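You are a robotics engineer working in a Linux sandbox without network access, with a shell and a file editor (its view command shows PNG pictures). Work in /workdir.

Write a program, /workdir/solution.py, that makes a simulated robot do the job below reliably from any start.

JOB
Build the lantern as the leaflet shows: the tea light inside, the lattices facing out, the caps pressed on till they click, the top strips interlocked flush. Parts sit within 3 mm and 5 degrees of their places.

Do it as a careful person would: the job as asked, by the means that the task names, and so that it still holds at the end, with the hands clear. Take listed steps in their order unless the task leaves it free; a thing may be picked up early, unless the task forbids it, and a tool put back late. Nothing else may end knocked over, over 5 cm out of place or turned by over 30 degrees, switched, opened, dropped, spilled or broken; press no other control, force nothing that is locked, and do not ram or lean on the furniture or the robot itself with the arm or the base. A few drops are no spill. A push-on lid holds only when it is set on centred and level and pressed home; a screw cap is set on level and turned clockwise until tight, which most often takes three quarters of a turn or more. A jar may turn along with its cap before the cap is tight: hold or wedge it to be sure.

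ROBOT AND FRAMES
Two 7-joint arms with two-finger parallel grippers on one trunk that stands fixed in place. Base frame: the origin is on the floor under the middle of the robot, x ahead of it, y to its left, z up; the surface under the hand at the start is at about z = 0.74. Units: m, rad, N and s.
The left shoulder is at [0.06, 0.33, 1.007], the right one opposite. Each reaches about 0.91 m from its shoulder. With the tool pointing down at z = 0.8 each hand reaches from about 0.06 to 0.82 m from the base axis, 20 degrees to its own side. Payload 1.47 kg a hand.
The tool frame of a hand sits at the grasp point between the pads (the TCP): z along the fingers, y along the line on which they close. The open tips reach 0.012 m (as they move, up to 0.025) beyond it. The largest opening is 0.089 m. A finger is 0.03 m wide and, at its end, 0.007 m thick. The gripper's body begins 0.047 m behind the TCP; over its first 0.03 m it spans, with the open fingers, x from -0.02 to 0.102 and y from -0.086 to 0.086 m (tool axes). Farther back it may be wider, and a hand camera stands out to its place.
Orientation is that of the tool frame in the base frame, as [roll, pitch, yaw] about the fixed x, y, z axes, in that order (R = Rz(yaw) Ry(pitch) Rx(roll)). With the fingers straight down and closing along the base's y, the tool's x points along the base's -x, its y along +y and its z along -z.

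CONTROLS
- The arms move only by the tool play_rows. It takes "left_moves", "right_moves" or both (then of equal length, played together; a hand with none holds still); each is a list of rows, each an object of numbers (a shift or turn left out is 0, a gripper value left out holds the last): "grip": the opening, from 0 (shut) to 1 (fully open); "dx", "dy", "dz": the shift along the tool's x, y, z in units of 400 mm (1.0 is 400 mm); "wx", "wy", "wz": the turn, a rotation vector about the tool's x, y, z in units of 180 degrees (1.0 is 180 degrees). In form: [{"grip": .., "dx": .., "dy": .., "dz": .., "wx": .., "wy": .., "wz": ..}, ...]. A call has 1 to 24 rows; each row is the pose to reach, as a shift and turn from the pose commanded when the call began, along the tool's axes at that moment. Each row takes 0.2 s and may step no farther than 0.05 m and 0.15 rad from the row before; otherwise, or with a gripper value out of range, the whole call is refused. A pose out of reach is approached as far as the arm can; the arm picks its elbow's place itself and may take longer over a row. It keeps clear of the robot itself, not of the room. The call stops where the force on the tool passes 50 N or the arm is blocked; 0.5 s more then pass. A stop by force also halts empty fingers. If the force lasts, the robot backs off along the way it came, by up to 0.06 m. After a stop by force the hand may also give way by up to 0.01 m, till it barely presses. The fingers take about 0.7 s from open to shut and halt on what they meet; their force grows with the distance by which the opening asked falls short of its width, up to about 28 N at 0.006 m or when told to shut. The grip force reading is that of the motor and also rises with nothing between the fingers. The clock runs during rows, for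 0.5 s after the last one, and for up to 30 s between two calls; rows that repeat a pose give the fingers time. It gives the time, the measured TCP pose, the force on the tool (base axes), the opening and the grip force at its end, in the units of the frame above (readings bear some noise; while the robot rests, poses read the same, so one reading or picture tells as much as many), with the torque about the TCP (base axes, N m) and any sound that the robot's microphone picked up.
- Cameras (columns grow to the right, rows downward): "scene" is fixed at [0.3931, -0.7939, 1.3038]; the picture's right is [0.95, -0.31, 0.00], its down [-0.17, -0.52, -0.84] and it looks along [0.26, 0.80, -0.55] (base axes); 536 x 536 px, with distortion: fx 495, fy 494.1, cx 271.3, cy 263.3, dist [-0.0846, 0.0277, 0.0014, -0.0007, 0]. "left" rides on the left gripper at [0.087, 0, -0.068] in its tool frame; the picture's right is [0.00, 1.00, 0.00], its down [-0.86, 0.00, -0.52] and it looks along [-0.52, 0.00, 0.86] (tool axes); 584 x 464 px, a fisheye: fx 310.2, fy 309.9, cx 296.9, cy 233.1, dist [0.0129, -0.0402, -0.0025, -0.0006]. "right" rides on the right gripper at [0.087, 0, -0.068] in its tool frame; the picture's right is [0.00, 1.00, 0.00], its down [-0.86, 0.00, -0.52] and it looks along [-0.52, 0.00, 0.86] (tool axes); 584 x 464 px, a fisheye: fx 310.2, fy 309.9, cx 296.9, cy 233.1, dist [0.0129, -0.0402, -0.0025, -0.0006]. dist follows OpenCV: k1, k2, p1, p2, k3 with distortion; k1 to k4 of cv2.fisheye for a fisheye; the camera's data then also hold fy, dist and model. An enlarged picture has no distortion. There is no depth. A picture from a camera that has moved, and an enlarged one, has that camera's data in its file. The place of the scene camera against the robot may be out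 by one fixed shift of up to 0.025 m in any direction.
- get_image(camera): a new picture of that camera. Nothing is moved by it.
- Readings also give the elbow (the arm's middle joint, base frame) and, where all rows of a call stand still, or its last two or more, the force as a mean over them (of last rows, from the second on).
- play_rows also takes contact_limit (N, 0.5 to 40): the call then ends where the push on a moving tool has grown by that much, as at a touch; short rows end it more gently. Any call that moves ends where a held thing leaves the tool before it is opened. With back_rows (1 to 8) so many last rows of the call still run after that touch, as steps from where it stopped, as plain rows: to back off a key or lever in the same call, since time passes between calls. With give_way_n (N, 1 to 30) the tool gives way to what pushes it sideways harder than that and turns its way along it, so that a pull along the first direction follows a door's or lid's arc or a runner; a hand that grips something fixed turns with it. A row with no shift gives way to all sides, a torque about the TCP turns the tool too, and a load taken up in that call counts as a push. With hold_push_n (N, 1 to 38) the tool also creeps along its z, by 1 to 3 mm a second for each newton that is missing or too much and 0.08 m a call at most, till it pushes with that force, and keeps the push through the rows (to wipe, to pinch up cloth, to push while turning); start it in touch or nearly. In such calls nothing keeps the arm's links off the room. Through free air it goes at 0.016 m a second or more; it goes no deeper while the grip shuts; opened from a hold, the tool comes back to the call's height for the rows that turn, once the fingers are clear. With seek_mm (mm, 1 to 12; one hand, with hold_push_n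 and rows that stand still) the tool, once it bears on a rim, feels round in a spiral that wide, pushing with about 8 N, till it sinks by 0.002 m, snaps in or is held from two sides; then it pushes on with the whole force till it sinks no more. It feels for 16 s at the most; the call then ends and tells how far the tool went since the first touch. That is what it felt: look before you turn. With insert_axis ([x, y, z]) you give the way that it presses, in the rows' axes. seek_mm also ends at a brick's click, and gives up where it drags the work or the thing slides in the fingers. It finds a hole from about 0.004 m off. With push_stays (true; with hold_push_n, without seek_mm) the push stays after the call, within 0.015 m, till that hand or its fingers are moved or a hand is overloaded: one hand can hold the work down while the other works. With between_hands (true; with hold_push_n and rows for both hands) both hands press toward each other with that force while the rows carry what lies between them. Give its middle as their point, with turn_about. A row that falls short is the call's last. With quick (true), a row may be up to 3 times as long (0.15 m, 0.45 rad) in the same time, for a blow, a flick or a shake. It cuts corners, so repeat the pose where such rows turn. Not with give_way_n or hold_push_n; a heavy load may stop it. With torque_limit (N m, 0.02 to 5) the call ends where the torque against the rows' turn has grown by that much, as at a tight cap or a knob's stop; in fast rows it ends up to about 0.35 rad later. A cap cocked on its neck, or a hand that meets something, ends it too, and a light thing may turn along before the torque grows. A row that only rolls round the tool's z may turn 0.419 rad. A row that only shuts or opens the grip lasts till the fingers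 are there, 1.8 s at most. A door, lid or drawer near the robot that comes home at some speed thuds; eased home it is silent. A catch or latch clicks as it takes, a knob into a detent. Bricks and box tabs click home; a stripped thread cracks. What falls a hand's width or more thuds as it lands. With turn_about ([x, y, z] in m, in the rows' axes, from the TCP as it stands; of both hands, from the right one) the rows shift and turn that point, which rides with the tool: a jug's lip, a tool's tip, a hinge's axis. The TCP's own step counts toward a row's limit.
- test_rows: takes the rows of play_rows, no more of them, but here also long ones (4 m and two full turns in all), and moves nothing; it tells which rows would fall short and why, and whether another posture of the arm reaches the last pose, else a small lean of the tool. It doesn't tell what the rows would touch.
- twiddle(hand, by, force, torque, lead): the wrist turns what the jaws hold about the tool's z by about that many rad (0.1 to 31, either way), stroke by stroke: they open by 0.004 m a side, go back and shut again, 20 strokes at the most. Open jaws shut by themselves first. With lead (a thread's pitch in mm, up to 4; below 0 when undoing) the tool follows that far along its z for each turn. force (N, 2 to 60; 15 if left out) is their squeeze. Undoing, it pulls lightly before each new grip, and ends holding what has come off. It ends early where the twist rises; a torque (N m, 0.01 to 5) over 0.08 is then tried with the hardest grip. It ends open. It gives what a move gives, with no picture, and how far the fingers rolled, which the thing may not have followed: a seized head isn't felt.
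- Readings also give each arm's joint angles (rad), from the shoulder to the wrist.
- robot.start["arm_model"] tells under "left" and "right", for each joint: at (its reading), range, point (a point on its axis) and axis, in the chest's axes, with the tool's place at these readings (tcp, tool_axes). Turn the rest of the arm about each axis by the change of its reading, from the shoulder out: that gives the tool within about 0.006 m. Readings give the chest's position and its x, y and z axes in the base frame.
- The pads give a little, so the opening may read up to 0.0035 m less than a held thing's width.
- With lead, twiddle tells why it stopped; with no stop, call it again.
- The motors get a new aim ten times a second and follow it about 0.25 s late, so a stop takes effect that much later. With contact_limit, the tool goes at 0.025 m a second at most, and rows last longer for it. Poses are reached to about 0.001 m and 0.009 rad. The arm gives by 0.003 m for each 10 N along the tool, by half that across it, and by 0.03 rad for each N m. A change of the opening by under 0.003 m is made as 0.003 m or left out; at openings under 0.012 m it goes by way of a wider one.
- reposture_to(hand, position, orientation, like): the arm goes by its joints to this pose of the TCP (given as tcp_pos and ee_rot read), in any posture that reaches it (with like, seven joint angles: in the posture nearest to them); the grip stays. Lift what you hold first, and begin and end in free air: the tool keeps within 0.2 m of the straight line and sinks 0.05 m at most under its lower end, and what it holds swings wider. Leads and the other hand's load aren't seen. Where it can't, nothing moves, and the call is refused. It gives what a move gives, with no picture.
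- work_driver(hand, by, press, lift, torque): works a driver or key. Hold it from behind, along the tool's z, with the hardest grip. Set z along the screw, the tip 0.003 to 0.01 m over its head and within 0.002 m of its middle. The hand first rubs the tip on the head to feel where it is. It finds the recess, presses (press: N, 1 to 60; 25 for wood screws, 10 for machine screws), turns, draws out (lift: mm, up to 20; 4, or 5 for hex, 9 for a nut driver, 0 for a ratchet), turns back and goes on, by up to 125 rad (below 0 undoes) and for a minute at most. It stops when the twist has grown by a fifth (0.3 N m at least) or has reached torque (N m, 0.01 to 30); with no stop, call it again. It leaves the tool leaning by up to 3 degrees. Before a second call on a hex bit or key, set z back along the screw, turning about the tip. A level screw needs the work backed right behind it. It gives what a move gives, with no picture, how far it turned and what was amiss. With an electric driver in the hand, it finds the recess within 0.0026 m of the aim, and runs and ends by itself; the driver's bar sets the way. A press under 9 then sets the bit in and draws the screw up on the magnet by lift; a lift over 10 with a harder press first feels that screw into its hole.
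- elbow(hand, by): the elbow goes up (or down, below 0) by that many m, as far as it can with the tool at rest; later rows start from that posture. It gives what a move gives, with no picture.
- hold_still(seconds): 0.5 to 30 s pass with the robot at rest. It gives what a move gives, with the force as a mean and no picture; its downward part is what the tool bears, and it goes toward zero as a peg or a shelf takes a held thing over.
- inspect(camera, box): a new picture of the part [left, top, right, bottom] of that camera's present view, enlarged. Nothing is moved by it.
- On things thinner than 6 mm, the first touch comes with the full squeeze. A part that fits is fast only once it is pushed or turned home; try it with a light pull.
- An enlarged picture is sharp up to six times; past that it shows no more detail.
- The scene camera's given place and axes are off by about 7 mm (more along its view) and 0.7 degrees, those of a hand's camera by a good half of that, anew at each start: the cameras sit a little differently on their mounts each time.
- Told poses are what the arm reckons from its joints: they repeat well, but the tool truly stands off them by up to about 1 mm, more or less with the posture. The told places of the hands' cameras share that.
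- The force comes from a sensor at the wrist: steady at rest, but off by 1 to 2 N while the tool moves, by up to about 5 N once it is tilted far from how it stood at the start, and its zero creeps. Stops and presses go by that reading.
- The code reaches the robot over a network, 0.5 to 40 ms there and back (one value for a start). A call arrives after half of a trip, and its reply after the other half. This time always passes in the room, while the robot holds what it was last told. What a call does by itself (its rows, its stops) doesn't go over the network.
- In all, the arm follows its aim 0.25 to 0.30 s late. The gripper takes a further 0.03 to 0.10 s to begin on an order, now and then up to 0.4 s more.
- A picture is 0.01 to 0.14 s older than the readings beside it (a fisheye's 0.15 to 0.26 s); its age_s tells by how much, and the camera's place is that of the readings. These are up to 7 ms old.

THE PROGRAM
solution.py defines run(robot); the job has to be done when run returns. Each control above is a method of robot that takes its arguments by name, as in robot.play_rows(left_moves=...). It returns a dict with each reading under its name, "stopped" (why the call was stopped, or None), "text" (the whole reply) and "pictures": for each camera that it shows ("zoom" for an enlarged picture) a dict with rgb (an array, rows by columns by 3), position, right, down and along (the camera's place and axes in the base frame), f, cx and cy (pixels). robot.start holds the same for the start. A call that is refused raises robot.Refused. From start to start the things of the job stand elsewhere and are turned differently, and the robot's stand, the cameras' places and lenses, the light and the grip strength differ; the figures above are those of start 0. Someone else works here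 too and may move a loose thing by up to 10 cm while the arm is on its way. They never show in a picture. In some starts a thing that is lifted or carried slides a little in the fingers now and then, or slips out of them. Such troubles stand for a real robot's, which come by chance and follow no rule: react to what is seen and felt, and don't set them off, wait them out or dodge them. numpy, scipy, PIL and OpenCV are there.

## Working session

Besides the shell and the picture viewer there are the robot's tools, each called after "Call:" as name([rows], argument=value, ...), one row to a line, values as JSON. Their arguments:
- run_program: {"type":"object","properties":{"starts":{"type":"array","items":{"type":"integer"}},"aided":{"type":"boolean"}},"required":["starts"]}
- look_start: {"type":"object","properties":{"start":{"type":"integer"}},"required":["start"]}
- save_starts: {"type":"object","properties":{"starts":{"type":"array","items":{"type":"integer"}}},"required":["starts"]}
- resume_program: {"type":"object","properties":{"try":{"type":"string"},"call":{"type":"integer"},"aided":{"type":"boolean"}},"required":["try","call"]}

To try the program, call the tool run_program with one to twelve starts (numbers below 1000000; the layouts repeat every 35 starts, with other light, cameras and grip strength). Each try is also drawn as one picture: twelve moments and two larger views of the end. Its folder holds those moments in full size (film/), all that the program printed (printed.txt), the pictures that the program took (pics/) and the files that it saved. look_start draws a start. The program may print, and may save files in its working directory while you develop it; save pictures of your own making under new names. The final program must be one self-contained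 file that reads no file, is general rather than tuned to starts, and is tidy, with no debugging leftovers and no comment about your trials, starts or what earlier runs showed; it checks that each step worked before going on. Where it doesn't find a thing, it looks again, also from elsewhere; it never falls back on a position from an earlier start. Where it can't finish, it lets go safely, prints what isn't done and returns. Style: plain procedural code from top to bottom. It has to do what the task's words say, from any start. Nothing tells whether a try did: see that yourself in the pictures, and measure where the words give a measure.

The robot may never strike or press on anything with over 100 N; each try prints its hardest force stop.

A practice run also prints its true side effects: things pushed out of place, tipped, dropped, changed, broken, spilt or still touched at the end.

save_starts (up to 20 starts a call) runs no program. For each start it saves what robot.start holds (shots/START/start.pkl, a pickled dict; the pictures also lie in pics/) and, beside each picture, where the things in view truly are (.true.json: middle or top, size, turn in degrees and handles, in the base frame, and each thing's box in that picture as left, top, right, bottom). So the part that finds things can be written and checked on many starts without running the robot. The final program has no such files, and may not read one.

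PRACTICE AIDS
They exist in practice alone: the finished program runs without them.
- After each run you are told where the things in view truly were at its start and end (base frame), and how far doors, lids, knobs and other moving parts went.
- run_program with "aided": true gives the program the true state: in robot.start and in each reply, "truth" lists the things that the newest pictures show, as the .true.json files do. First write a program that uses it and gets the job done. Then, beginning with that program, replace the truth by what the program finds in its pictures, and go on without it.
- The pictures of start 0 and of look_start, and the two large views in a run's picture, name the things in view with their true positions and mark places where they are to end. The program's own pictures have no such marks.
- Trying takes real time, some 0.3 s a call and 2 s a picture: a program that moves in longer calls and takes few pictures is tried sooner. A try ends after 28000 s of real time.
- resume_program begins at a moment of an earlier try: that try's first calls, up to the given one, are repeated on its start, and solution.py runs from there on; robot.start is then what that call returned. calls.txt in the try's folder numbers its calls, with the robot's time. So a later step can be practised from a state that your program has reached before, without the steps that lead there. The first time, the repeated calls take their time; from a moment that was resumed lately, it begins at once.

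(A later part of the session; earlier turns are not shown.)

```bash
cd /workdir && cat src/k_lost.py
```

```text
# ---------------------------------------------------------------- finding a part that has gone astray

COLOUR_LOW, COLOUR_STEP, COLOUR_BINS = np.array([-0.3, -1.0, -2.4]), np.array([0.04, 0.04, 0.2]), (40, 40, 20)
VOXEL = 4 * MM
OTHER_STRIP = {"lower strip": "upper strip", "upper strip": "lower strip"}
STRIP_OVER = pose(UP * 16 * MM, turn((np.pi, 0, 0)))


def sight_lines(picture):
    """The directions in which every second pixel looks."""
    rows, columns = np.indices(picture["rgb"].shape[:2])[:, ::2, ::2]
    offsets = np.dstack([columns - picture["cx"], rows - picture["cy"]])
    angles = np.linspace(0, 1.2, 200)
    radii = pixels(picture, np.c_[np.sin(angles), 0 * angles, np.cos(angles)])[:, 0] - picture["cx"]
    angle = np.interp(np.linalg.norm(offsets, axis=2), radii, angles)
    return np.dstack([unit(offsets) * np.sin(angle)[..., None], np.cos(angle)]) @ picture["camera"][:3, :3].T


def expected_view(picture):
    """What every second pixel should show, by all that is known: its distance, and a mask for each name of a thing."""
    eye, rays = picture["camera"][:3, 3], sight_lines(picture)
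    depth = (cell["table"] - eye[2]) / np.minimum(rays[..., 2], -0.01)
    labels = on_table(eye + depth[..., None] * rays, 0).astype(int)
    things = [(k, [B]) for k, B in enumerate(cell["fixtures"])] + [("hand", placed(np.eye(4), picture["screens"], 0.004))]
    things += [(part["kind"].split()[-1], solid(part)) for part in cell["parts"] if not part.get("lost")]
    names = ["beyond", "table"] + list({name: None for name, _ in things})
    for name, boxes in things:
        for T, half in boxes:
            way = T[:3, 3] - eye
            cone = rays @ way > np.sqrt(way @ way - half @ half) if way @ way > half @ half else np.ones_like(depth, bool)
            hits = ray_hits(eye, rays[cone], T, half)
            labels[cone] = np.where(hits < depth[cone], names.index(name), labels[cone])
            depth[cone] = np.minimum(hits, depth[cone])
    return depth, {name: labels == k for k, name in enumerate(names) if name != "hand"}


def colour_bins(picture):
    bins = np.clip((tints(picture)[::2, ::2, [0, 2, 3]] - COLOUR_LOW) / COLOUR_STEP, 0, np.array(COLOUR_BINS) - 1)
    return np.ravel_multi_index(np.moveaxis(bins.astype(int), -1, 0), COLOUR_BINS)


def learn_colours(pictures):
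    """For each name of a thing, how common each colour is on it."""
    counts = {}
    for picture in pictures:
        bins = colour_bins(picture)
        for name, mask in expected_view(picture)[1].items():
            counts[name] = counts.get(name, 0) + np.bincount(bins[ndimage.binary_erosion(mask)], minlength=np.prod(COLOUR_BINS))
    return {name: ndimage.gaussian_filter(count.reshape(COLOUR_BINS) / max(count.sum(), 1), (0.8, 0.8, 1.6)).ravel()
            for name, count in counts.items()}


def evidence(kind, pictures, points):
    """For points in space, from 1 if all pictures show this kind's colours there in place of the expected ones, to -1."""
    own = cell["colours"][kind.split()[-1]] + 5e-5
    total, count = np.zeros(points.shape[:-1]), np.zeros(points.shape[:-1])
    for picture in pictures:
        (depth, masks), bins = expected_view(picture), colour_bins(picture)
        votes, counted = np.zeros(depth.shape), np.zeros(depth.shape)
        for name, mask in masks.items():
            usual = (cell["colours"][name] + cell["backdrop"].get(name, cell["colours"][name])) / 2
            vote = np.clip(np.log(own[bins] / (usual[bins] + 2e-5)) / 2.5, -1, 1)
            inner = ndimage.binary_erosion(mask, iterations=2)
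            votes += np.where(inner, vote, np.minimum(vote, 0.2)) * mask
            counted += mask * (0.3 if name == "beyond" else 1.0)
        local = apply(inverse(picture["camera"]), points)
        uv = pixels(picture, local)
        shown = inside(picture, uv) & (local[..., 2] > 0.45 * np.linalg.norm(local, axis=-1))
        column, row = np.round(uv[shown] / 2).astype(int).T
        distance = np.linalg.norm(local[shown], axis=1)
        weight = counted[row, column] * (distance < depth[row, column]) * (0.3 / distance) ** 2
        total[shown] += weight * votes[row, column] * np.where(votes[row, column] < 0, 2, 1)
        count[shown] += weight
    return np.maximum((total - 0.2) / (count + 0.5), -1)


def grid(low, high, step):
    return np.stack(np.meshgrid(*(np.arange(a, b, step) for a, b in zip(low, high)), indexing="ij"), axis=-1)


def middle_of(kind):
    points = corners(SHAPES[kind]["boxes"])
    return (points.min(axis=0) + points.max(axis=0)) / 2


def size_of(kind):
    """How far a part reaches from its middle."""
    return np.linalg.norm(corners(SHAPES[kind]["boxes"]) - middle_of(kind), axis=1).max()


def body_points(kind, count=120):
    """Points spread through a part's solid, about its middle."""
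    boxes, random = SHAPES[kind]["boxes"], np.random.default_rng(0)
    volumes = np.array([half.prod() for _, half in boxes])
    chosen = random.choice(len(boxes), count, p=volumes / volumes.sum())
    return np.array([apply(boxes[k][0], boxes[k][1] * np.sin(random.uniform(-2, 2, 3))) for k in chosen]) - middle_of(kind)


def likely_spots(part, pictures):
    """The middles of the lumps of this part's colours that nothing accounts for, the likeliest first."""
    ground = map_points(cell["table"])[cell["area"]]
    points = grid(ground.min(axis=0) + UP * 0.003, ground.max(axis=0) + UP * 0.21, 1.5 * VOXEL)
    signs = evidence(part["kind"], pictures, points) * on_table(points, 0)
    labels, count = ndimage.label(signs > 0.25, np.ones((3, 3, 3)))
    index = np.arange(count) + 1
    spots = points[0, 0, 0] + 1.5 * VOXEL * np.reshape(ndimage.center_of_mass(signs, labels, index), (-1, 3))
    worth = np.sqrt(ndimage.sum(signs - 0.2, labels, index)) / (0.3 + np.linalg.norm(spots[:, :2] - part["pose"][:2, 3], axis=1))
    print("  spots", spots[np.argsort(-worth)[:3]].round(3).tolist(), np.sort(worth)[::-1][:3])
    return spots[np.argsort(-worth)]


def likely_poses(kind, pictures, spot):
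    """How well a part can fill what the pictures show near the spot, and the poses that do so: different ones of any
    slant, the best first, and then the best for each way in which it can rest on the table."""
    body, size, random = body_points(kind), size_of(kind), np.random.default_rng(0)
    step = min(VOXEL, size / 10)
    points = grid(spot - 1.5 * size - 0.02, spot + 1.5 * size + 0.02, step)
    signs = np.where(points[..., 2] < cell["table"], -1, evidence(kind, pictures, points))

    def filling(middles, turns):
        at = (middles[:, None] + body @ turns.transpose(0, 2, 1) - points[0, 0, 0]) / step
        return ndimage.map_coordinates(signs, np.moveaxis(at, -1, 0), order=1, cval=-1).mean(axis=1)

    def climb(middles, turns, shifts, swings, counts):
        scores = filling(middles, turns)
        for count, scale in zip(counts, (0.25, 0.15, 0.08, 0.04)):
            best = np.argsort(-scores)[:count]
            middles, turns, scores = middles[best], turns[best], scores[best]
            for _ in range(15):
                moved = middles + 0.6 * scale * size * random.normal(size=(count, 3)) * shifts
                turned = turn(scale * random.normal(size=(count, 3)) * swings) @ turns
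                new = filling(moved, turned)
                better = new > scores
                middles[better], turns[better], scores[better] = moved[better], turned[better], new[better]
        return [(scores[k], pose(middles[k] - turns[k] @ middle_of(kind), turns[k])) for k in np.argsort(-scores)]

    chance = np.maximum(ndimage.gaussian_filter(signs, 1).ravel(), 0) ** 2 + 1e-9
    middles = random.choice(points.reshape(-1, 3), 6000, p=chance / chance.sum())
    turns = Rotation.from_quat(random.normal(size=(6000, 4))).as_matrix()
    slanted, poses = climb(middles, turns, 1, 1, (1500, 600, 400, 300)), []
    top = slanted[0][0]
    for score, T in slanted:
        if score > top - 0.4 * max(top, 0.3) and len(poses) < 40 and all(np.linalg.norm(T[:3, 2] - other[:3, 2]) > 0.35 for other in poses):
            poses.append(T)
    for up in [UP, (1, 0, 0)] + [(0, 1, 0)] * (kind == "panel" or kind.endswith("strip")):
        rest = laid(kind, np.eye(4), np.array(up))
        lying = np.c_[middles[:1000, :2], np.full(1000, apply(rest, middle_of(kind))[2])]
        poses.append(climb(lying, turn(UP * random.uniform(0, 7, (1000, 1))) @ rest[:3, :3], 1 - UP, UP, (100, 60, 30, 20))[0][1])
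    print("  filling", top.round(2), len(poses))
    return top, poses


def turned_over(kind, T):
    """Poses that fill nearly the same room as T."""
    quarters = {"post": [(0, 0, 1), (2, 0, 0)], "panel": [(0, 1, 0)], "frame": [(2, 0, 0)]}.get(kind, [(2, 0, 0)])
    quarters += [(1, 0, 0), (-1, 0, 0)] * kind.endswith("strip")
    return [T @ pose(middle_of(kind), turn(np.array(quarter) * np.pi / 2)) @ pose(-middle_of(kind)) for quarter in quarters]


def fit_views(part, guess, pictures, search, level_only=False):
    """Fit a part that may lie in any way to several pictures in turn. Returns its pose and mean match."""
    kind, T, matches = part["kind"], guess, []
    swing = np.clip(0.12 / size_of(kind), 2, 8)
    spread = np.array([2, 2, 0.8, 0.15, 0.15, swing] if level_only else [2, 2, 2, swing, swing, 0.01 if kind in ROUND else swing])
    for scale, picture in itertools.product((1, 0.4), pictures):
        pivot = pose(apply(T, middle_of(kind)), None if level_only else T[:3, :3])
        T, match = fit_shape(picture, SHAPES[kind], T, scale * spread, screens_for(picture, part), pivot, search and scale == 1)
        matches.append(match)
    return T, np.mean(sorted(matches[len(pictures):])[-3:])


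def best_pose(part, guesses, pictures):
    """The pose that matches the pictures best, from among the guesses, their look-alikes and the rests near them; with its
    worth. A pose counts for less if it sinks into the table, floats or is another part's, and for more if it lies squarely."""
    kind, others = part["kind"], obstacles(part)
    taken = [apply(other["pose"], middle_of(other["kind"])) for other in cell["parts"]
             if other is not part and not other.get("lost") and other["kind"].split()[-1] == kind.split()[-1]]

    def worth(fit):
        T, match = fit
        sunk = cell["table"] - corners(placed(T, SHAPES[kind]["boxes"]))[:, 2].min()
        afloat = gaps([T], SHAPES[kind]["boxes"], others)[0]
        twin = any(np.linalg.norm(apply(T, middle_of(kind)) - middle) < min(0.1 * size_of(kind) + 0.002, 0.006) for middle in taken)
        return match - 40 * max(sunk - 0.003, afloat - 0.004, 0) - twin + 0.05 * (settled(kind, T) is not T)

    fits = sorted((fit_views(part, T, pictures, False) for T in guesses), key=worth, reverse=True)
    fits += [fit_views(part, T, pictures, True) for T in [T for T, _ in fits[:3]] + guesses[:2]]
    rests = [nearest_rest(kind, T) for T, _ in sorted(fits, key=worth, reverse=True)[:3]]
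    fits += [fit_views(part, T, pictures, True, True) for T in rests + [T for T in guesses[-3:] if settled(kind, T) is not T]]
    fits += [fit_views(part, T, pictures, True) for T in turned_over(kind, max(fits, key=worth)[0])]
    print("  fits", np.sort([worth(fit) for fit in fits])[::-1][:8], np.array([worth(fit) for fit in fits[-5:]]))
    best = max(fits, key=worth)
    return best[0], worth(best)


def resting(kind, rotation, at=(0, 0)):
    """The pose of a part that rests on the table, turned like that, with its middle over that place."""
    lowest = (corners(SHAPES[kind]["boxes"]) @ rotation[2]).min()
    return pose(np.r_[at - (rotation @ middle_of(kind))[:2], cell["table"] - lowest], rotation)


def laid(kind, T, up):
    """The pose of a part at T that is let down on the table with this direction of its own upward."""
    up = T[:3, :3] @ up
    return resting(kind, turn(unit(np.cross(up, UP)) * np.arccos(np.clip(up[2], -1, 1))) @ T[:3, :3], apply(T, middle_of(kind))[:2])


def nearest_rest(kind, T):
    ups = np.array([UP, unit(T[2, :3] * (1, 1, 0))]) if kind in ROUND else np.r_[np.eye(3), -np.eye(3)]
    return laid(kind, T, ups[np.argmax(ups @ T[2, :3])])


def settled(kind, T):
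    """T, made exact if the part lies squarely on the table."""
    exact, points = nearest_rest(kind, T), corners(SHAPES[kind]["boxes"])
    return exact if np.linalg.norm(apply(exact, points) - apply(T, points), axis=1).max() < 2.7 * MM else T


def head_up(kind, T):
    """A panel is alike at both ends: of its two poses, the one that has the top end higher."""
    return T @ pose(2 * middle_of(kind), turn((0, np.pi, 0))) if kind == "panel" and T[2, 2] < 0 else T


def upright(part):
    return part["pose"][2, 2] > np.cos(0.3 * DEG)


def examine(part, surveyed=()):
    """Look from all sides at where the part should be, and find how it lies there. Returns whether it is there."""
    kind, close = part["kind"], []
    spot = apply(part["pose"], middle_of(kind))
    part["lost"] = False
    try:
        for way in np.arange(4) * np.pi / 2 + cell["surveys"]:
            hand = view_from(spot, 0.2 + 0.6 * size_of(kind), (0.6 * np.cos(way), 0.6 * np.sin(way), -1))
            close.append(look(hand, corners([(pose(spot), np.array([1, 1, 0.3]) * (size_of(kind) + 0.035))])))
    except Trouble as trouble:
        print("Trouble:", trouble)
    part["lost"] = True
    if len(close) < 2:
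        return False
    T, match = best_pose(part, likely_poses(kind, close + list(surveyed), spot)[1], close)
    for picture in close:
        trace(picture, SHAPES[kind], screens_for(picture, part), T, T, match, None)
    if match < 0.72:
        return False
    T = head_up(kind, T)
    if kind.endswith("strip") and T[2, 2] < -0.5:
        part["kind"], T = OTHER_STRIP[kind], T @ STRIP_OVER
    part.pop("notches", None)
    part.update(lost=False, pose=settled(kind, T))
    if kind == "post":
        tell_grooves(part, close)
    if kind == "panel":
        tell_lattice(part, showing(part, surveyed) or close)
    print("found", part["kind"], round(match, 2), apply(part["pose"], middle_of(kind)).round(4).tolist(), part["pose"][2, :3], part["pose"] is T)
    return True


def ground_cells(boxes, margin):
    """The map's cells under the boxes."""
    cells = np.zeros(MAP_SIZE, np.uint8)
    for B in boxes:
        at = np.round((corners(placed(np.eye(4), [B], margin))[:, :2] - MAP_CORNER) / MAP_STEP).astype(np.int32)
        cv2.fillConvexPoly(cells, cv2.convexHull(at[:, ::-1].copy()), 1)
    return cells > 0


def find_lantern(pictures):
    """Find the base anew by its footprint."""
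    base, occupied = the_base(), occupancy(pictures, cell["table"] + 7 * MM) * cell["area"]
    loose = [B for part in cell["parts"] if not part.get("lost") and "seat" not in part for B in solid(part)]
    occupied[ground_cells(cell["fixtures"] + loose, 4 * MM) & (occupied > -0.5)] = 0
    T = take_footprint(occupied, "base", 0.55)
    if T is None:
        raise Trouble("the base is not to be found")
    turned = yaw_of(inverse(base["pose"]) @ T)
    move_lantern(T @ level(0, 0, 0, wrap(turned, np.pi / 2) - turned))
    base["lost"] = False


def find_part(part, pictures):
    """Look closely at the places where the survey's pictures show something like the part."""
    found = [likely_poses(part["kind"], pictures, spot) for spot in likely_spots(part, pictures)[:4]]
    for _, poses in sorted(found, key=lambda guess: -guess[0]):
        part["pose"] = poses[0]
        if examine(part, pictures):
            return
    raise Trouble("the %s is not to be found" % part["kind"])


def find_again():
    """Survey the table anew for the parts that are not where they were."""
    pictures = survey()
    for part in cell["parts"]:
        points = apply(part["pose"], body_points(part["kind"]) + middle_of(part["kind"]))[None]
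        bare = np.array([from_above(picture, tints(picture)[..., 1], points, -1)[0] for picture in pictures]) > 0.03
        if "seat" not in part and (bare.sum(axis=0) >= 2).mean() > 0.4:
            part["lost"] = True
    if the_base().get("lost"):
        find_lantern(pictures)
    cell["backdrop"] = learn_colours(pictures)
    for part in [part for part in cell["parts"] if part.get("lost")]:
        find_part(part, pictures)
```

```bash
cd /workdir && cat src/l_right.py src/z_run.py; cat tmp/build.sh; cat tmp/x_main.py tmp/x_drop.py tmp/x_trace.py tmp/x_log.py
```

```text
# ---------------------------------------------------------------- putting a fallen part right

SLIDE_CELLS = 2


def other_rests(kind):
    """The sides, other than its foot, from which a fallen part can be stood up."""
    if kind.endswith("strip"):
        return [turn((0, angle, 0)) for angle in (np.pi / 2, -np.pi / 2)]
    count = 8 if kind in ROUND else 4
    rests = [turn((np.pi / 2, 0, 0)) @ turn(UP * 2 * np.pi * k / count) for k in range(count)]
    return rests[1::2] if kind == "panel" else rests


def holds(part):
    """The grasps for which the fingers have room where the part lies; more room costs less."""
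    choices = any_grasps(part["kind"])
    picks = part["pose"] @ np.array([grasp["closing"] for grasp in choices])
    others, found = obstacles(part), []
    for k in np.flatnonzero(workable(picks, choices[0]["thickness"])):
        clear = gaps([picks[k], backed_off(picks[k])], gripper_boxes(choices[k]["width"]), others[1:]).min()
        if clear > 1.5 * MM:
            found.append(dict(choices[k], cost=choices[k]["cost"] + 60 * max(0.005 - clear, 0)))
    return found


def stand_up(part, others):
    """A plan for standing the part up where it is, or None."""
    kind = part["kind"]
    targets = [resting(kind, turn(UP * yaw) @ rest, part["pose"][:2, 3]) for rest in standing(kind) for yaw in yaws_for(kind, rest)[:4]]
    return plan(part, targets, HOVER, others, any_grasps(kind))


def plan_righting(part, onward):
    """How to put a part down so that onward(part) can take it on, or so that it can be stood up next; or None."""
    kind = part["kind"]
    chosen = plan_aside(part, standing(kind), onward=onward) if upright(part) else None
    choices = [] if chosen else holds(part)
    if choices:
        chosen = plan_aside(part, standing(kind), onward=onward, choices=choices)
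    if choices and not chosen and not near_rest(part, other_rests(kind)):
        chosen = plan_aside(part, other_rests(kind), onward=stand_up, choices=choices)
    return chosen


def near_rest(part, rests):
    """Whether the part lies in one of the rests, and could be stood up from there."""
    return max(rest[2] @ part["pose"][2, :3] for rest in rests) > 0.9 and stand_up(part, obstacles(part)) is not None


def slide_cell(kind, T):
    """The cell of the search below that stands for the pose T."""
    return tuple(map_cells(apply(T, middle_of(kind))) // SLIDE_CELLS)


def slide_search(kind, start, firm, movable=()):
    """The cheapest ways for sliding a part from the start to every place, keeping off the firm boxes and, where that is
    no great detour, off the movable ones. Returns each cell's cost (as a length) and the cell before it."""
    tall = [B for B in firm if corners([B])[:, 2].max() > cell["table"] + 0.03]
    burden = 1.0 * ground_cells(firm, 0) + 3.0 * ground_cells(tall, 0) + 0.02 * ground_cells(movable, 0.002)
    burden += 0.01 * ground_cells(firm, 0.008) + 0.002 * ground_cells(tall, 0.03) + 0.002 * ~cell["area"]
    reach = 55
    there = shifted(start, np.r_[MAP_CORNER + reach * MAP_STEP, 0] - apply(start, middle_of(kind)))
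    footprint = ground_cells(placed(there, SHAPES[kind]["boxes"]), -0.001)[:2 * reach + 1, :2 * reach + 1]
    prices = 1 + 0.5 * cv2.filter2D(burden, -1, footprint.astype(float)) + 5000 * (cell["inland"] == 0)
    prices = SLIDE_CELLS * MAP_STEP * prices[::SLIDE_CELLS, ::SLIDE_CELLS]
    cells, steps = np.arange(prices.size).reshape(prices.shape), [(1, 0), (0, 1), (1, 1), (1, -1)]
    ends = np.array([np.roll(cells, step, (0, 1)).ravel() for step in steps])
    lengths = np.linalg.norm(steps, axis=1)[:, None] * (prices.ravel() + prices.ravel()[ends]) / 2
    graph = sparse.csr_matrix((lengths.ravel(), (np.tile(cells.ravel(), len(steps)), ends.ravel())))
    costs, before = csgraph.dijkstra(graph, False, cells[slide_cell(kind, start)], return_predecessors=True)
    return costs.reshape(prices.shape), before


def slide_way(kind, start, goal, costs, before):
    """The shifts, in small steps, that take a part from the start to the goal."""
    chain = [np.ravel_multi_index(slide_cell(kind, goal), costs.shape)]
    while before[chain[-1]] >= 0:
        chain.append(before[chain[-1]])
    stops = np.transpose(np.unravel_index(chain[::-1], costs.shape)) * SLIDE_CELLS * MAP_STEP
    stops = np.array([(0, 0), *ndimage.gaussian_filter1d(stops - stops[0], 2, axis=0, mode="nearest")[2:-2:2], (goal - start)[:2, 3]])
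    return np.c_[stops, np.zeros(len(stops))]


def press_spots(part):
    """Where the finger tips may press on a part to drag it, with their costs. A propped panel is best taken low, so that
    its prop stays; a steep one can only be taken by its top."""
    kind, T = part["kind"], part["pose"]
    if kind == "frame":
        return [(0, apply(T, point * MM)) for point, _, _ in grip_spots(kind)]
    middle = apply(T, middle_of(kind))
    if kind != "panel" or abs(T[2, 1]) > np.cos(2 * DEG):
        return [(0, middle)]
    downhill = unit(T[:3, 1] * T[2, 1] - UP)
    if abs(T[2, 1]) < np.cos(25 * DEG):
        return [(0, apply(T, 0.95 * np.sign(T[2, :3]) * (abs(T[2, :3]) > 0.2) * (0.0485, 0, 0.062) + middle_of(kind)))]
    return [(0.2, middle), (0, middle + 0.025 * downhill)]


def plan_drag(part, way):
    """The longest stretch of the way along which a hand can drag the part: that stretch, the hand and its poses; or None."""
    for count in (60, 36, 24, 14, 8, 4):
        options = []
        for (cost, spot), lean, yaw in itertools.product(press_spots(part), (0.0, 0.3, 0.6), np.arange(12) * np.pi / 6):
            top = spot[2] + 0.2 - min(ray_hits(spot + UP * 0.2, -UP, *B) for B in solid(part))
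            if np.isfinite(top) and on_table(spot + way[:count], 0).all():
                options.append((cost + lean, np.array([shifted(tips_on(np.r_[spot[:2], top], yaw, lean), shift) for shift in way[:count]])))
        found = first_workable(options, 0, obstacles(part)[1:])
        if found:
            return (way[:count], *found)
    return None


def drag(part, way, hand, poses):
    """Press the finger tips on the part and take it along the way; then see where it and those that it touched are."""
    print("drag", part["kind"], hand, len(way), apply(part["pose"], middle_of(part["kind"]))[:2].round(3).tolist(), way[-1].round(3).tolist(), poses[0][2, 2])
    touched = [other for other in cell["parts"] if other is not part and other["kind"] in SMALL + ("frame",) and "seat" not in other
               and gaps([shifted(part["pose"], shift) for shift in way], SHAPES[part["kind"]]["boxes"], solid(other)).min() < 0.003]
    travel(hand, shifted(poses[0], UP * 0.03), 0)
    if feel(hand, -UP * 0.04, 3, 0.003):
        start = tool(hand)
        for first in range(0, len(way), 6):
            rows = [shifted(start, shift + UP * (cell["command"][hand] - start)[2, 3]) for shift in way[first:first + 6]]
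            if play(hand, rows, hold_push_n=8, contact_limit=15):
                break
        part["pose"] = shifted(part["pose"], (tool(hand) - start)[:3, 3] * (1, 1, 0))
    nudge(hand, pose(UP * BACK_OFF))
    for moved in [part] + touched:
        examine(moved)


def drag_clear(part):
    """Drag the part to where it has more room."""
    kind, start, others = part["kind"], part["pose"], obstacles(part)[1:]
    search = slide_search(kind, start, others)
    lying = shifted(start, -np.r_[apply(start, middle_of(kind))[:2], corners(solid(part))[:, 2].min()])
    for margin in (0.026, 0.008):
        goals = free_spots(placed(lying, SHAPES[kind]["boxes"]), [0], others, margin) @ lying
        costs = [search[0][slide_cell(kind, goal)] + 0.1 * k / len(goals) for k, goal in enumerate(goals)]
        for k in [k for k in np.argsort(costs) if np.linalg.norm((goals[k] - start)[:2, 3]) > 0.025][:5]:
            found = plan_drag(part, slide_way(kind, start, goals[k], *search))
            if found:
                return drag(part, *found)
    raise Trouble("the fingers get no hold of the %s" % kind)


def drag_to_edge(panel):
    """Do one move towards sliding a fallen panel part way over the table's edge, where it can be taken by its faces:
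    clear its way, or drag it."""
    flat, boxes = laid("panel", panel["pose"], np.array([0, np.copysign(1, panel["pose"][2, 1]), 0])), SHAPES["panel"]["boxes"]
    propped = panel["pose"][2, 3] + panel["pose"][2, :3] @ middle_of("panel") > cell["table"] + 0.006
    movable = [part for part in cell["parts"] if part["kind"] in SMALL + ("frame",) and "seat" not in part
               and (not propped or gaps([flat], boxes, solid(part))[0] > 0)]
    others, middle, tries = obstacles(panel, *movable), apply(flat, middle_of("panel")), 0
    search = slide_search("panel", flat, others[1:], [B for part in movable for B in solid(part)])
    rim = map_points(middle[2])[(cell["inland"] > 0.003) & (cell["inland"] < 0.005) & (np.indices(MAP_SIZE).sum(axis=0) % 10 == 0)]
    goals = [shifted(flat, point - middle) for point in rim if point[0] < 0.7 and np.linalg.norm(point - middle) > 0.012]
    for goal in sorted(goals, key=lambda goal: search[0][slide_cell("panel", goal)]):
        chosen = gaps([goal], boxes, others[1:])[0] > 0.004 and stand_up(dict(panel, pose=goal), others)
        if not chosen:
            continue
        way = slide_way("panel", flat, goal, *search)
        needed = [B for shift in [*way[::3], way[-1]] for B in placed(shifted(flat, shift), boxes)]
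        blocking = [part for part in movable if gaps([np.eye(4)], solid(part), needed)[0] < 0.002]
        if blocking:
            chosen = plan_aside(blocking[0], standing(blocking[0]["kind"]), placed(np.eye(4), needed, 0.015))
            if chosen:
                return set_aside(blocking[0], chosen)
        found = plan_drag(panel, way)
        if found:
            return drag(panel, *found)
        tries += 1
        if tries == 12:
            break
    return drag_clear(panel)


# ---------------------------------------------------------------- the job

def empty_hand(hand):
    """Put the held part back; where there is no way there, lower it onto whatever is below."""
    part = cell["held"][hand]
    try:
        put_back(hand)
    except Trouble:
        if hand in cell["held"]:
            feel(hand, -UP * (tool(hand)[2, 3] - cell["table"]), 4)
            let_go(hand)
        part["lost"] = True


def tidy_up():
    """Empty the hands, and find the parts that have gone astray."""
    for hand in list(cell["held"]):
        empty_hand(hand)
    if any(part.get("lost") for part in cell["parts"]):
        find_again()


def attempt(step, *arguments):
    """Do a step. After a trouble, tidy up and try it anew."""
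    for _ in range(5):
        try:
            tidy_up()
            return step(*arguments)
        except Trouble as trouble:
            print("Trouble:", trouble)
    raise Trouble("gave up on %s" % step.__name__.replace("_", " "))


def build():
    attempt(take_stock)
    attempt(set_base)
    for kind in SINK:
        for _ in range(25):
            if free_places(kind):
                attempt(fit_next, kind)
        if free_places(kind):
            raise Trouble("not every %s got to its place" % kind)
        if kind == "cap":
            for cap in of_kind("cap"):
                attempt(press_cap, cap)


def withdraw(hand):
    """Leave the hand empty and well clear of the table."""
    try:
        if hand in cell["held"]:
            empty_hand(hand)
        park(hand)
    except Trouble as trouble:
        print("Trouble:", trouble)
        nudge(hand, pose(UP * max(0.0, 1.05 - tool(hand)[2, 3])))


def run(robot):
    begin(robot)
    try:
        build()
        print("The lantern is built.")
    except Trouble as trouble:
        print("The lantern is not finished:", trouble)
        print("Not fitted:", ", ".join(kind for kind in SINK if free_places(kind)) or "nothing")
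        print("Caps not pressed home:", 4 - sum(cap.get("clicked", False) for cap in of_kind("cap")))
    for hand in HANDS:
        withdraw(hand)
#!/bin/bash
# usage: build.sh [extra files appended]
cd /workdir; cat src/*.py "$@" > solution.py; python3 -c "import ast;ast.parse(open('solution.py').read())"

import pickle, time as _t
_T0 = _t.time()
def snap(name):
    pickle.dump({k: v for k, v in cell.items() if k not in ("robot", "reading")}, open("snap_%04d.pkl" % len(LOG), "wb"))
    print("== call", len(LOG), name, "t=%.0f" % cell["reading"]["time_s"], "wall=%.0f" % (_t.time() - _T0))
_tidy_up = tidy_up
def tidy_up():
    snap("step")
    _tidy_up()

# dev only: let go of chosen parts in mid carry
import zlib as _z
_play = play
DROPS = {}
def _drop_plan(robot):
    seed = _z.crc32(robot.start["pictures"]["scene"]["rgb"].tobytes())
    r = np.random.default_rng(seed); DROPS["r"] = r
    for kind in DROP_SETS[seed % len(DROP_SETS)]: DROPS[kind] = int(r.integers({"light": 1, "frame": 1, "lower strip": 2, "upper strip": 2}.get(kind, 4)))
_insert = insert
def insert(hand, seat):
    kind = cell["held"][hand]["kind"]
    if DROPS.get(kind) == len([p for p in seated() if p["kind"] == kind]):
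        DROPS["armed"] = True; del DROPS[kind]
    _insert(hand, seat)
def play(hand, poses, width=None, **options):
    if DROPS.pop("armed", False) if hand in cell["held"] else False:
        r = DROPS["r"]; part = cell["held"][hand]
        n = min(len(poses), int(r.integers(3, 7)) if r.random() < 0.7 else int(r.integers(3, max(4, len(poses) - 4))))
        _play(hand, poses[:n]); 
        _play(hand, poses[n:n + 3] or [poses[-1]], part["thickness"] + 0.02); _play(hand, [cell["command"][hand]] * 3, 0)
        print("! dropped", part["kind"], n, len(poses), tool(hand)[:3, 3])
        return None
    return _play(hand, poses, width, **options)
_run_d = run
def run(robot):
    _drop_plan(robot); _run_d(robot)
DROP_SETS = [["light", "panel", "upper strip"], ["post", "panel", "lower strip"], ["panel", "frame", "cap"]]

from PIL import Image as _Image
_N = [0]
def trace(picture, form, screens, guess, T, match, pivot):
    kind = next((k for k, v in SHAPES.items() if v is form), "lantern")
    pv = guess if pivot is None else pivot
    d = to_vector(inverse(pv) @ T @ inverse(guess) @ pv) / ([MM] * 3 + [DEG] * 3)
    if "n" not in picture:
        _N[0] += 1; picture["n"] = _N[0]; picture["k"] = 0
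        picture["im"] = np.clip(picture["rgb"] * 1.3, 0, 255).astype(np.uint8)
    print("    #%d %s m=%.2f" % (picture["n"], kind.replace(" ", "_"), match), d)
    p, n, w = visible_edges(picture, form, T, screens)
    col = [(255, 0, 0), (0, 255, 255), (255, 255, 0), (255, 0, 255), (0, 255, 0)][picture["k"] % 5]; picture["k"] += 1
    for u in (project(picture, apply(T, p)) if len(p) else []):
        cv2.circle(picture["im"], (int(u[0] * 16), int(u[1] * 16)), 12, col, -1, cv2.LINE_AA, 4)
    _Image.fromarray(picture["im"]).save("ov_%03d.jpg" % picture["n"], quality=88)
    FITS.append(dict(n=picture["n"], kind=kind, guess=guess, T=T, match=match, pivot=pivot, screens=screens))
    if picture["n"] not in PICS:
        PICS[picture["n"]] = {k: v for k, v in picture.items() if k not in ("im", "edge_maps", "tints", "rgb")}
        PICS[picture["n"]]["png"] = cv2.imencode(".jpg", picture["rgb"], [cv2.IMWRITE_JPEG_QUALITY, 96])[1]
FITS, PICS = [], {}
import builtins as _b
_LOGF = open("trace.txt", "w")
def print(*a):
    _b.print(*a, file=_LOGF, flush=True)
    if str(a[0]).startswith(("Trouble", "The lantern", "!")): _b.print(len(LOG), *a)
_run0 = run
def run(robot):
    import pickle
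    try: _run0(robot)
    finally:
        pickle.dump((FITS, PICS), open("fits.pkl", "wb"))
        print("WALL", {k: round(v) for k, v in WALL.items()})

import pickle, time as _time
LOG, WALL = [], {}
class Spy:
    def __init__(self, robot): self._r = robot; self.start = robot.start; self.Refused = robot.Refused
    def __getattr__(self, name):
        def f(**a):
            t = _time.time(); r = getattr(self._r, name)(**a); WALL[name] = WALL.get(name, 0) + _time.time() - t
            q = {k: v for k, v in r.items() if k != 'pictures'}
            LOG.append((name, a, q)); return r
        return f
_run = run
def run(robot):
    np.set_printoptions(precision=2, suppress=True, linewidth=170)
    try: _run(Spy(robot))
    finally: pickle.dump(LOG, open('log.pkl', 'wb'))
```

```bash
cd /workdir && cat tmp/ed.py tmp/t32.py tmp/t13.py tmp/x_resume.py tmp/x_one.py tmp/e1.py tmp/rec.sh tmp/dev.py; rm -rf tmp/src_v5; cp -r src tmp/src_v5; df -h /workdir | tail -1
```

```text
def sub(p,a,b):
    p='/workdir/'+p; s=open(p).read(); assert s.count(a)==1,(p,a,s.count(a)); open(p,'w').write(s.replace(a,b))
def cut(p,a,b,new):
    p='/workdir/'+p; s=open(p).read(); i=s.index(a); j=s.index(b,i) if b else len(s); open(p,'w').write(s[:i]+new+s[j:])
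d,f,g,h,i,j='src/d_arm.py','src/f_find.py','src/g_move.py','src/h_look.py','src/i_plan.py','src/j_work.py'
exec(open('tmp/t13.py').read())
VIS=[]
def set_aside(part,ch):
    print('ASIDE',part['kind'],ch['hand'],ch['spot'][:3,3],ch['spot'][2,:3],'cost %.2f'%ch['grasp']['cost'],'pick z',(part['pose']@ch['grasp']['closing'])[2,2].round(2),'put z',(ch['spot']@ch['grasp']['pose'])[2,2].round(2)); VIS.extend((B,(0,255,255)) for B in placed(part['pose']@ch['grasp']['closing'],gripper_boxes(ch['grasp']['width'])) if part is PART); part['pose']=head_up(part['kind'],ch['spot'])
    VIS.extend((B,(255,255,0)) for B in solid(part))
def drag(part,way,hand,poses):
    T=shifted(part['pose'],way[-1]); print('DRAG',hand,len(way),apply(T,middle_of(part['kind']))[:2],'lean',poses[0][2,2].round(2))
    for M in way[::6]: VIS.extend((B,(120,60,60)) for B in placed(shifted(part['pose'],M),SHAPES[part['kind']]['boxes']))
    if part['kind']=='panel':
        F=laid('panel',T,np.array([0,np.copysign(1,T[2,1]),0]))
        if gaps([F],SHAPES['panel']['boxes'],obstacles(part)[1:])[0]>-0.003: T=F
    part['pose']=T
def examine(*a): pass
def fit_part(part,hand,grasp,name,seat): print('DIRECT',hand,round(grasp['cost'],2),'fallen' if part is PART else ''); part.update(seat=seat,place=name,pose=the_base()['pose']@seat)
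def simulate():
    VIS.clear(); VIS.extend((B,(255,0,0)) for B in solid(PART)); kind=PART['kind']
    for n in range(14):
        t=time.time()
        try: fit_next(kind)
        except Trouble as e: print('Trouble',e); break
        if time.time()-t>8: print('   t',round(time.time()-t,1))
        if 'seat' in PART: break
    return topview(VIS,330)
def fallen(spec):
    if ':' not in spec:
        cell.update(pickle.load(open(f'tmp/fallen_{spec}.pkl','rb'))); cell.setdefault('reading',None); note_table(cell['area'])
    else:
        run,n=spec.split(':'); snapcell(run,[i for i,f in enumerate(sorted(glob.glob(f'runs/{run}/snap_*.pkl'))) if int(f[-8:-4])==int(n)][0])
    return [p for p in cell['parts'] if p.get('lost') is False and 'seat' not in p and not upright(p)][0]
if __name__=='__main__':
  ims=[]
  for spec in sys.argv[1:]:
    PART=fallen(spec); print('==',spec,PART['kind'],PART['pose'][2,:3]); ims.append(simulate())
  mont(ims,'tmp/m.png',3)
exec(open('tmp/dev.py').read())
import glob,sys
def snapcell(run,k=-1):
    f=sorted(glob.glob(f'runs/{run}/snap_*.pkl'))[k]; cell.pop('backdrop',0); cell.update(pickle.load(open(f,'rb'))); cell.setdefault('backdrop',cell.get('colours')); 'area' in cell and note_table(cell['area'])
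    L=pickle.load(open(f'runs/{run}/log.pkl','rb')) if os.path.exists(f'runs/{run}/log.pkl') else pickle.load(open('runs/029_start48/log.pkl','rb')); n=int(f[-8:-4]); cell['reading']=[q for _,_,q in L[:n] if 'left_tcp_pos' in q][-1]; return L
def show():
    for p in cell['parts']:
        if 'seat' not in p: print(p['kind'],p['pose'][:3,3].round(3),round(yaw_of(p['pose'])/DEG),p.get('lost',''))
def survey_of(run,first=True):
    """survey pictures of a run with the cameras fixed as in its first snapshot"""
    snapcell(run,1); fs=[f for f in sorted(glob.glob(f'runs/{run}/pics/*.png')) if f.endswith(('left.png','right.png')) and not os.path.basename(f).startswith('000')]
    fs=fs[:16] if first else fs[-16:]
    return [load(f,cell['camera_fix']['left' if 'left' in os.path.basename(f) else 'right']) for f in fs]
def topview(extra=(),S=900):
    im=np.zeros((int(0.8*S),int(1.3*S),3),np.uint8)
    def px(p): return np.round(np.c_[(0.75-p[:,1])*S,(1.0-p[:,0])*S]).astype(np.int32)
    g=map_points(0)[cell['area']][:,:2]; cv2.fillConvexPoly(im,cv2.convexHull(px(g)),(40,70,50))
    def draw(B,c): cv2.polylines(im,[cv2.convexHull(px(corners([B])))],True,c,1,cv2.LINE_AA)
    for B in cell['fixtures']: draw(B,(200,200,200))
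    for p in cell['parts']:
        for B in solid(p): draw(B,(255,160,60) if 'seat' not in p else (120,160,255))
    for B,c in extra: draw(B,c)
    return im

def restore(robot, run, k=-1):
    import glob
    f = sorted(glob.glob("/workdir/runs/%s/snap_*.pkl" % run))[k] if k < 0 else "/workdir/runs/%s/snap_%04d.pkl" % (run, k)
    cell.update(pickle.load(open(f, "rb")))
    cell.update(robot=robot, reading=robot.start); cell.setdefault("backdrop", cell.get("colours")); note_table(cell["area"])
    r = call("hold_still", seconds=0.5)
    for h in HANDS: cell["command"][h] = tool(h)
def say(*a): print("!", *a)
def F(h): return np.array(cell["reading"][h + "_contact_force"])
def true(name, near_xy, camera="scene"):
    r = call("get_image", camera=camera)
    c = [t for t in r["truth"] if name in t["name"]]
    t = min(c, key=lambda t: np.linalg.norm(np.array(t["centre"][:2]) - near_xy)); say(t["centre"], t["yaw"], t["tilt"], t["foot_top_z"]); return t

def recover_one(robot, run, k, kind="panel", steps=8):
    restore(robot, run, k)
    P = [p for p in cell["parts"] if p.get("lost") is False and "seat" not in p and p["kind"] == kind][0]
    free = free_places(kind)
    def onward(part, others=None):
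        return plan(part, [the_base()["pose"] @ seat for _, seat in free], approach_height(kind), others)
    def step():
        chosen = onward(P)
        if chosen: return fit_part(P, chosen["hand"], chosen["grasp"], *free[chosen["target"]])
        chosen = plan_righting(P, onward)
        if chosen: return set_aside(P, chosen)
        drag_to_edge(P) if kind == "panel" else drag_clear(P)
    try:
        for _ in range(steps):
            if "seat" not in P: attempt(step)
    except Trouble as t: say(t)
    say("seated" if "seat" in P else "not seated")
_check_hold = check_hold
_set_opening = set_opening
def set_opening(hand, width):
    slanted = tool(hand)[2, 2] > -0.55
    if slanted: call("get_image", camera=hand)
    _set_opening(hand, width)
    if slanted: call("get_image", camera=hand); call("get_image", camera="scene")
def run(robot): recover_one(robot, "029_start48", 204)
#!/bin/bash
# recovery-related lines of a run
grep -E "^(!|Trouble|found|aside|drag |tip up|  spots|  fits|  lattice|  touched|  pin)" runs/$1/trace.txt | awk '/^!/{f=1} f' | cut -c1-${3:-150} | head -${2:-40}
import sys, json, glob, os, time, pickle
sys.path.insert(0,'/workdir/tmp')
from mont import mont
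from PIL import Image
for _f in sorted(glob.glob('/workdir/src/*.py')): exec(compile(open(_f).read(),_f,'exec'))
np.set_printoptions(precision=2,suppress=True,linewidth=170)
def load(path,fix=np.eye(4)):
    path=path.rsplit('.',1)[0] if path.endswith(('.png','.json')) else path
    c=json.load(open(path+'.json'))
    for k in ('position','right','down','along','dist'):
        if k in c: c[k]=np.array(c[k])
    c['rgb']=np.array(Image.open(path+'.png').convert('RGB'))
    c['camera']=told_camera(c)@fix
    return c
def overlay(pic,items,scale=1,gain=1.4,crop=None):
    im=cv2.resize(np.clip(pic['rgb']*gain,0,255).astype(np.uint8),None,fx=scale,fy=scale,interpolation=cv2.INTER_CUBIC)
    cols=[(255,0,0),(0,255,255),(255,255,0),(255,0,255),(0,255,0),(80,80,255)]
    allp=[]
    for k,it in enumerate(items):
        form,T=it[:2]; scr=it[2] if len(it)>2 else ()
        p,n,w=visible_edges(pic,SHAPES[form] if isinstance(form,str) else form,T,scr)
        if not len(p): continue
        uv=(project(pic,apply(T,p))+0.5)*scale-0.5; allp.append(uv)
        for u in uv: cv2.circle(im,(int(u[0]*16),int(u[1]*16)),14,cols[k%6],-1,cv2.LINE_AA,4)
    if crop and allp:
        a=np.concatenate(allp); lo=np.maximum(a.min(0)-crop,0).astype(int); hi=(a.max(0)+crop).astype(int); im=im[lo[1]:hi[1],lo[0]:hi[0]]
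    return np.ascontiguousarray(im)
/dev/vda        252G   22G   60G  27% /
```

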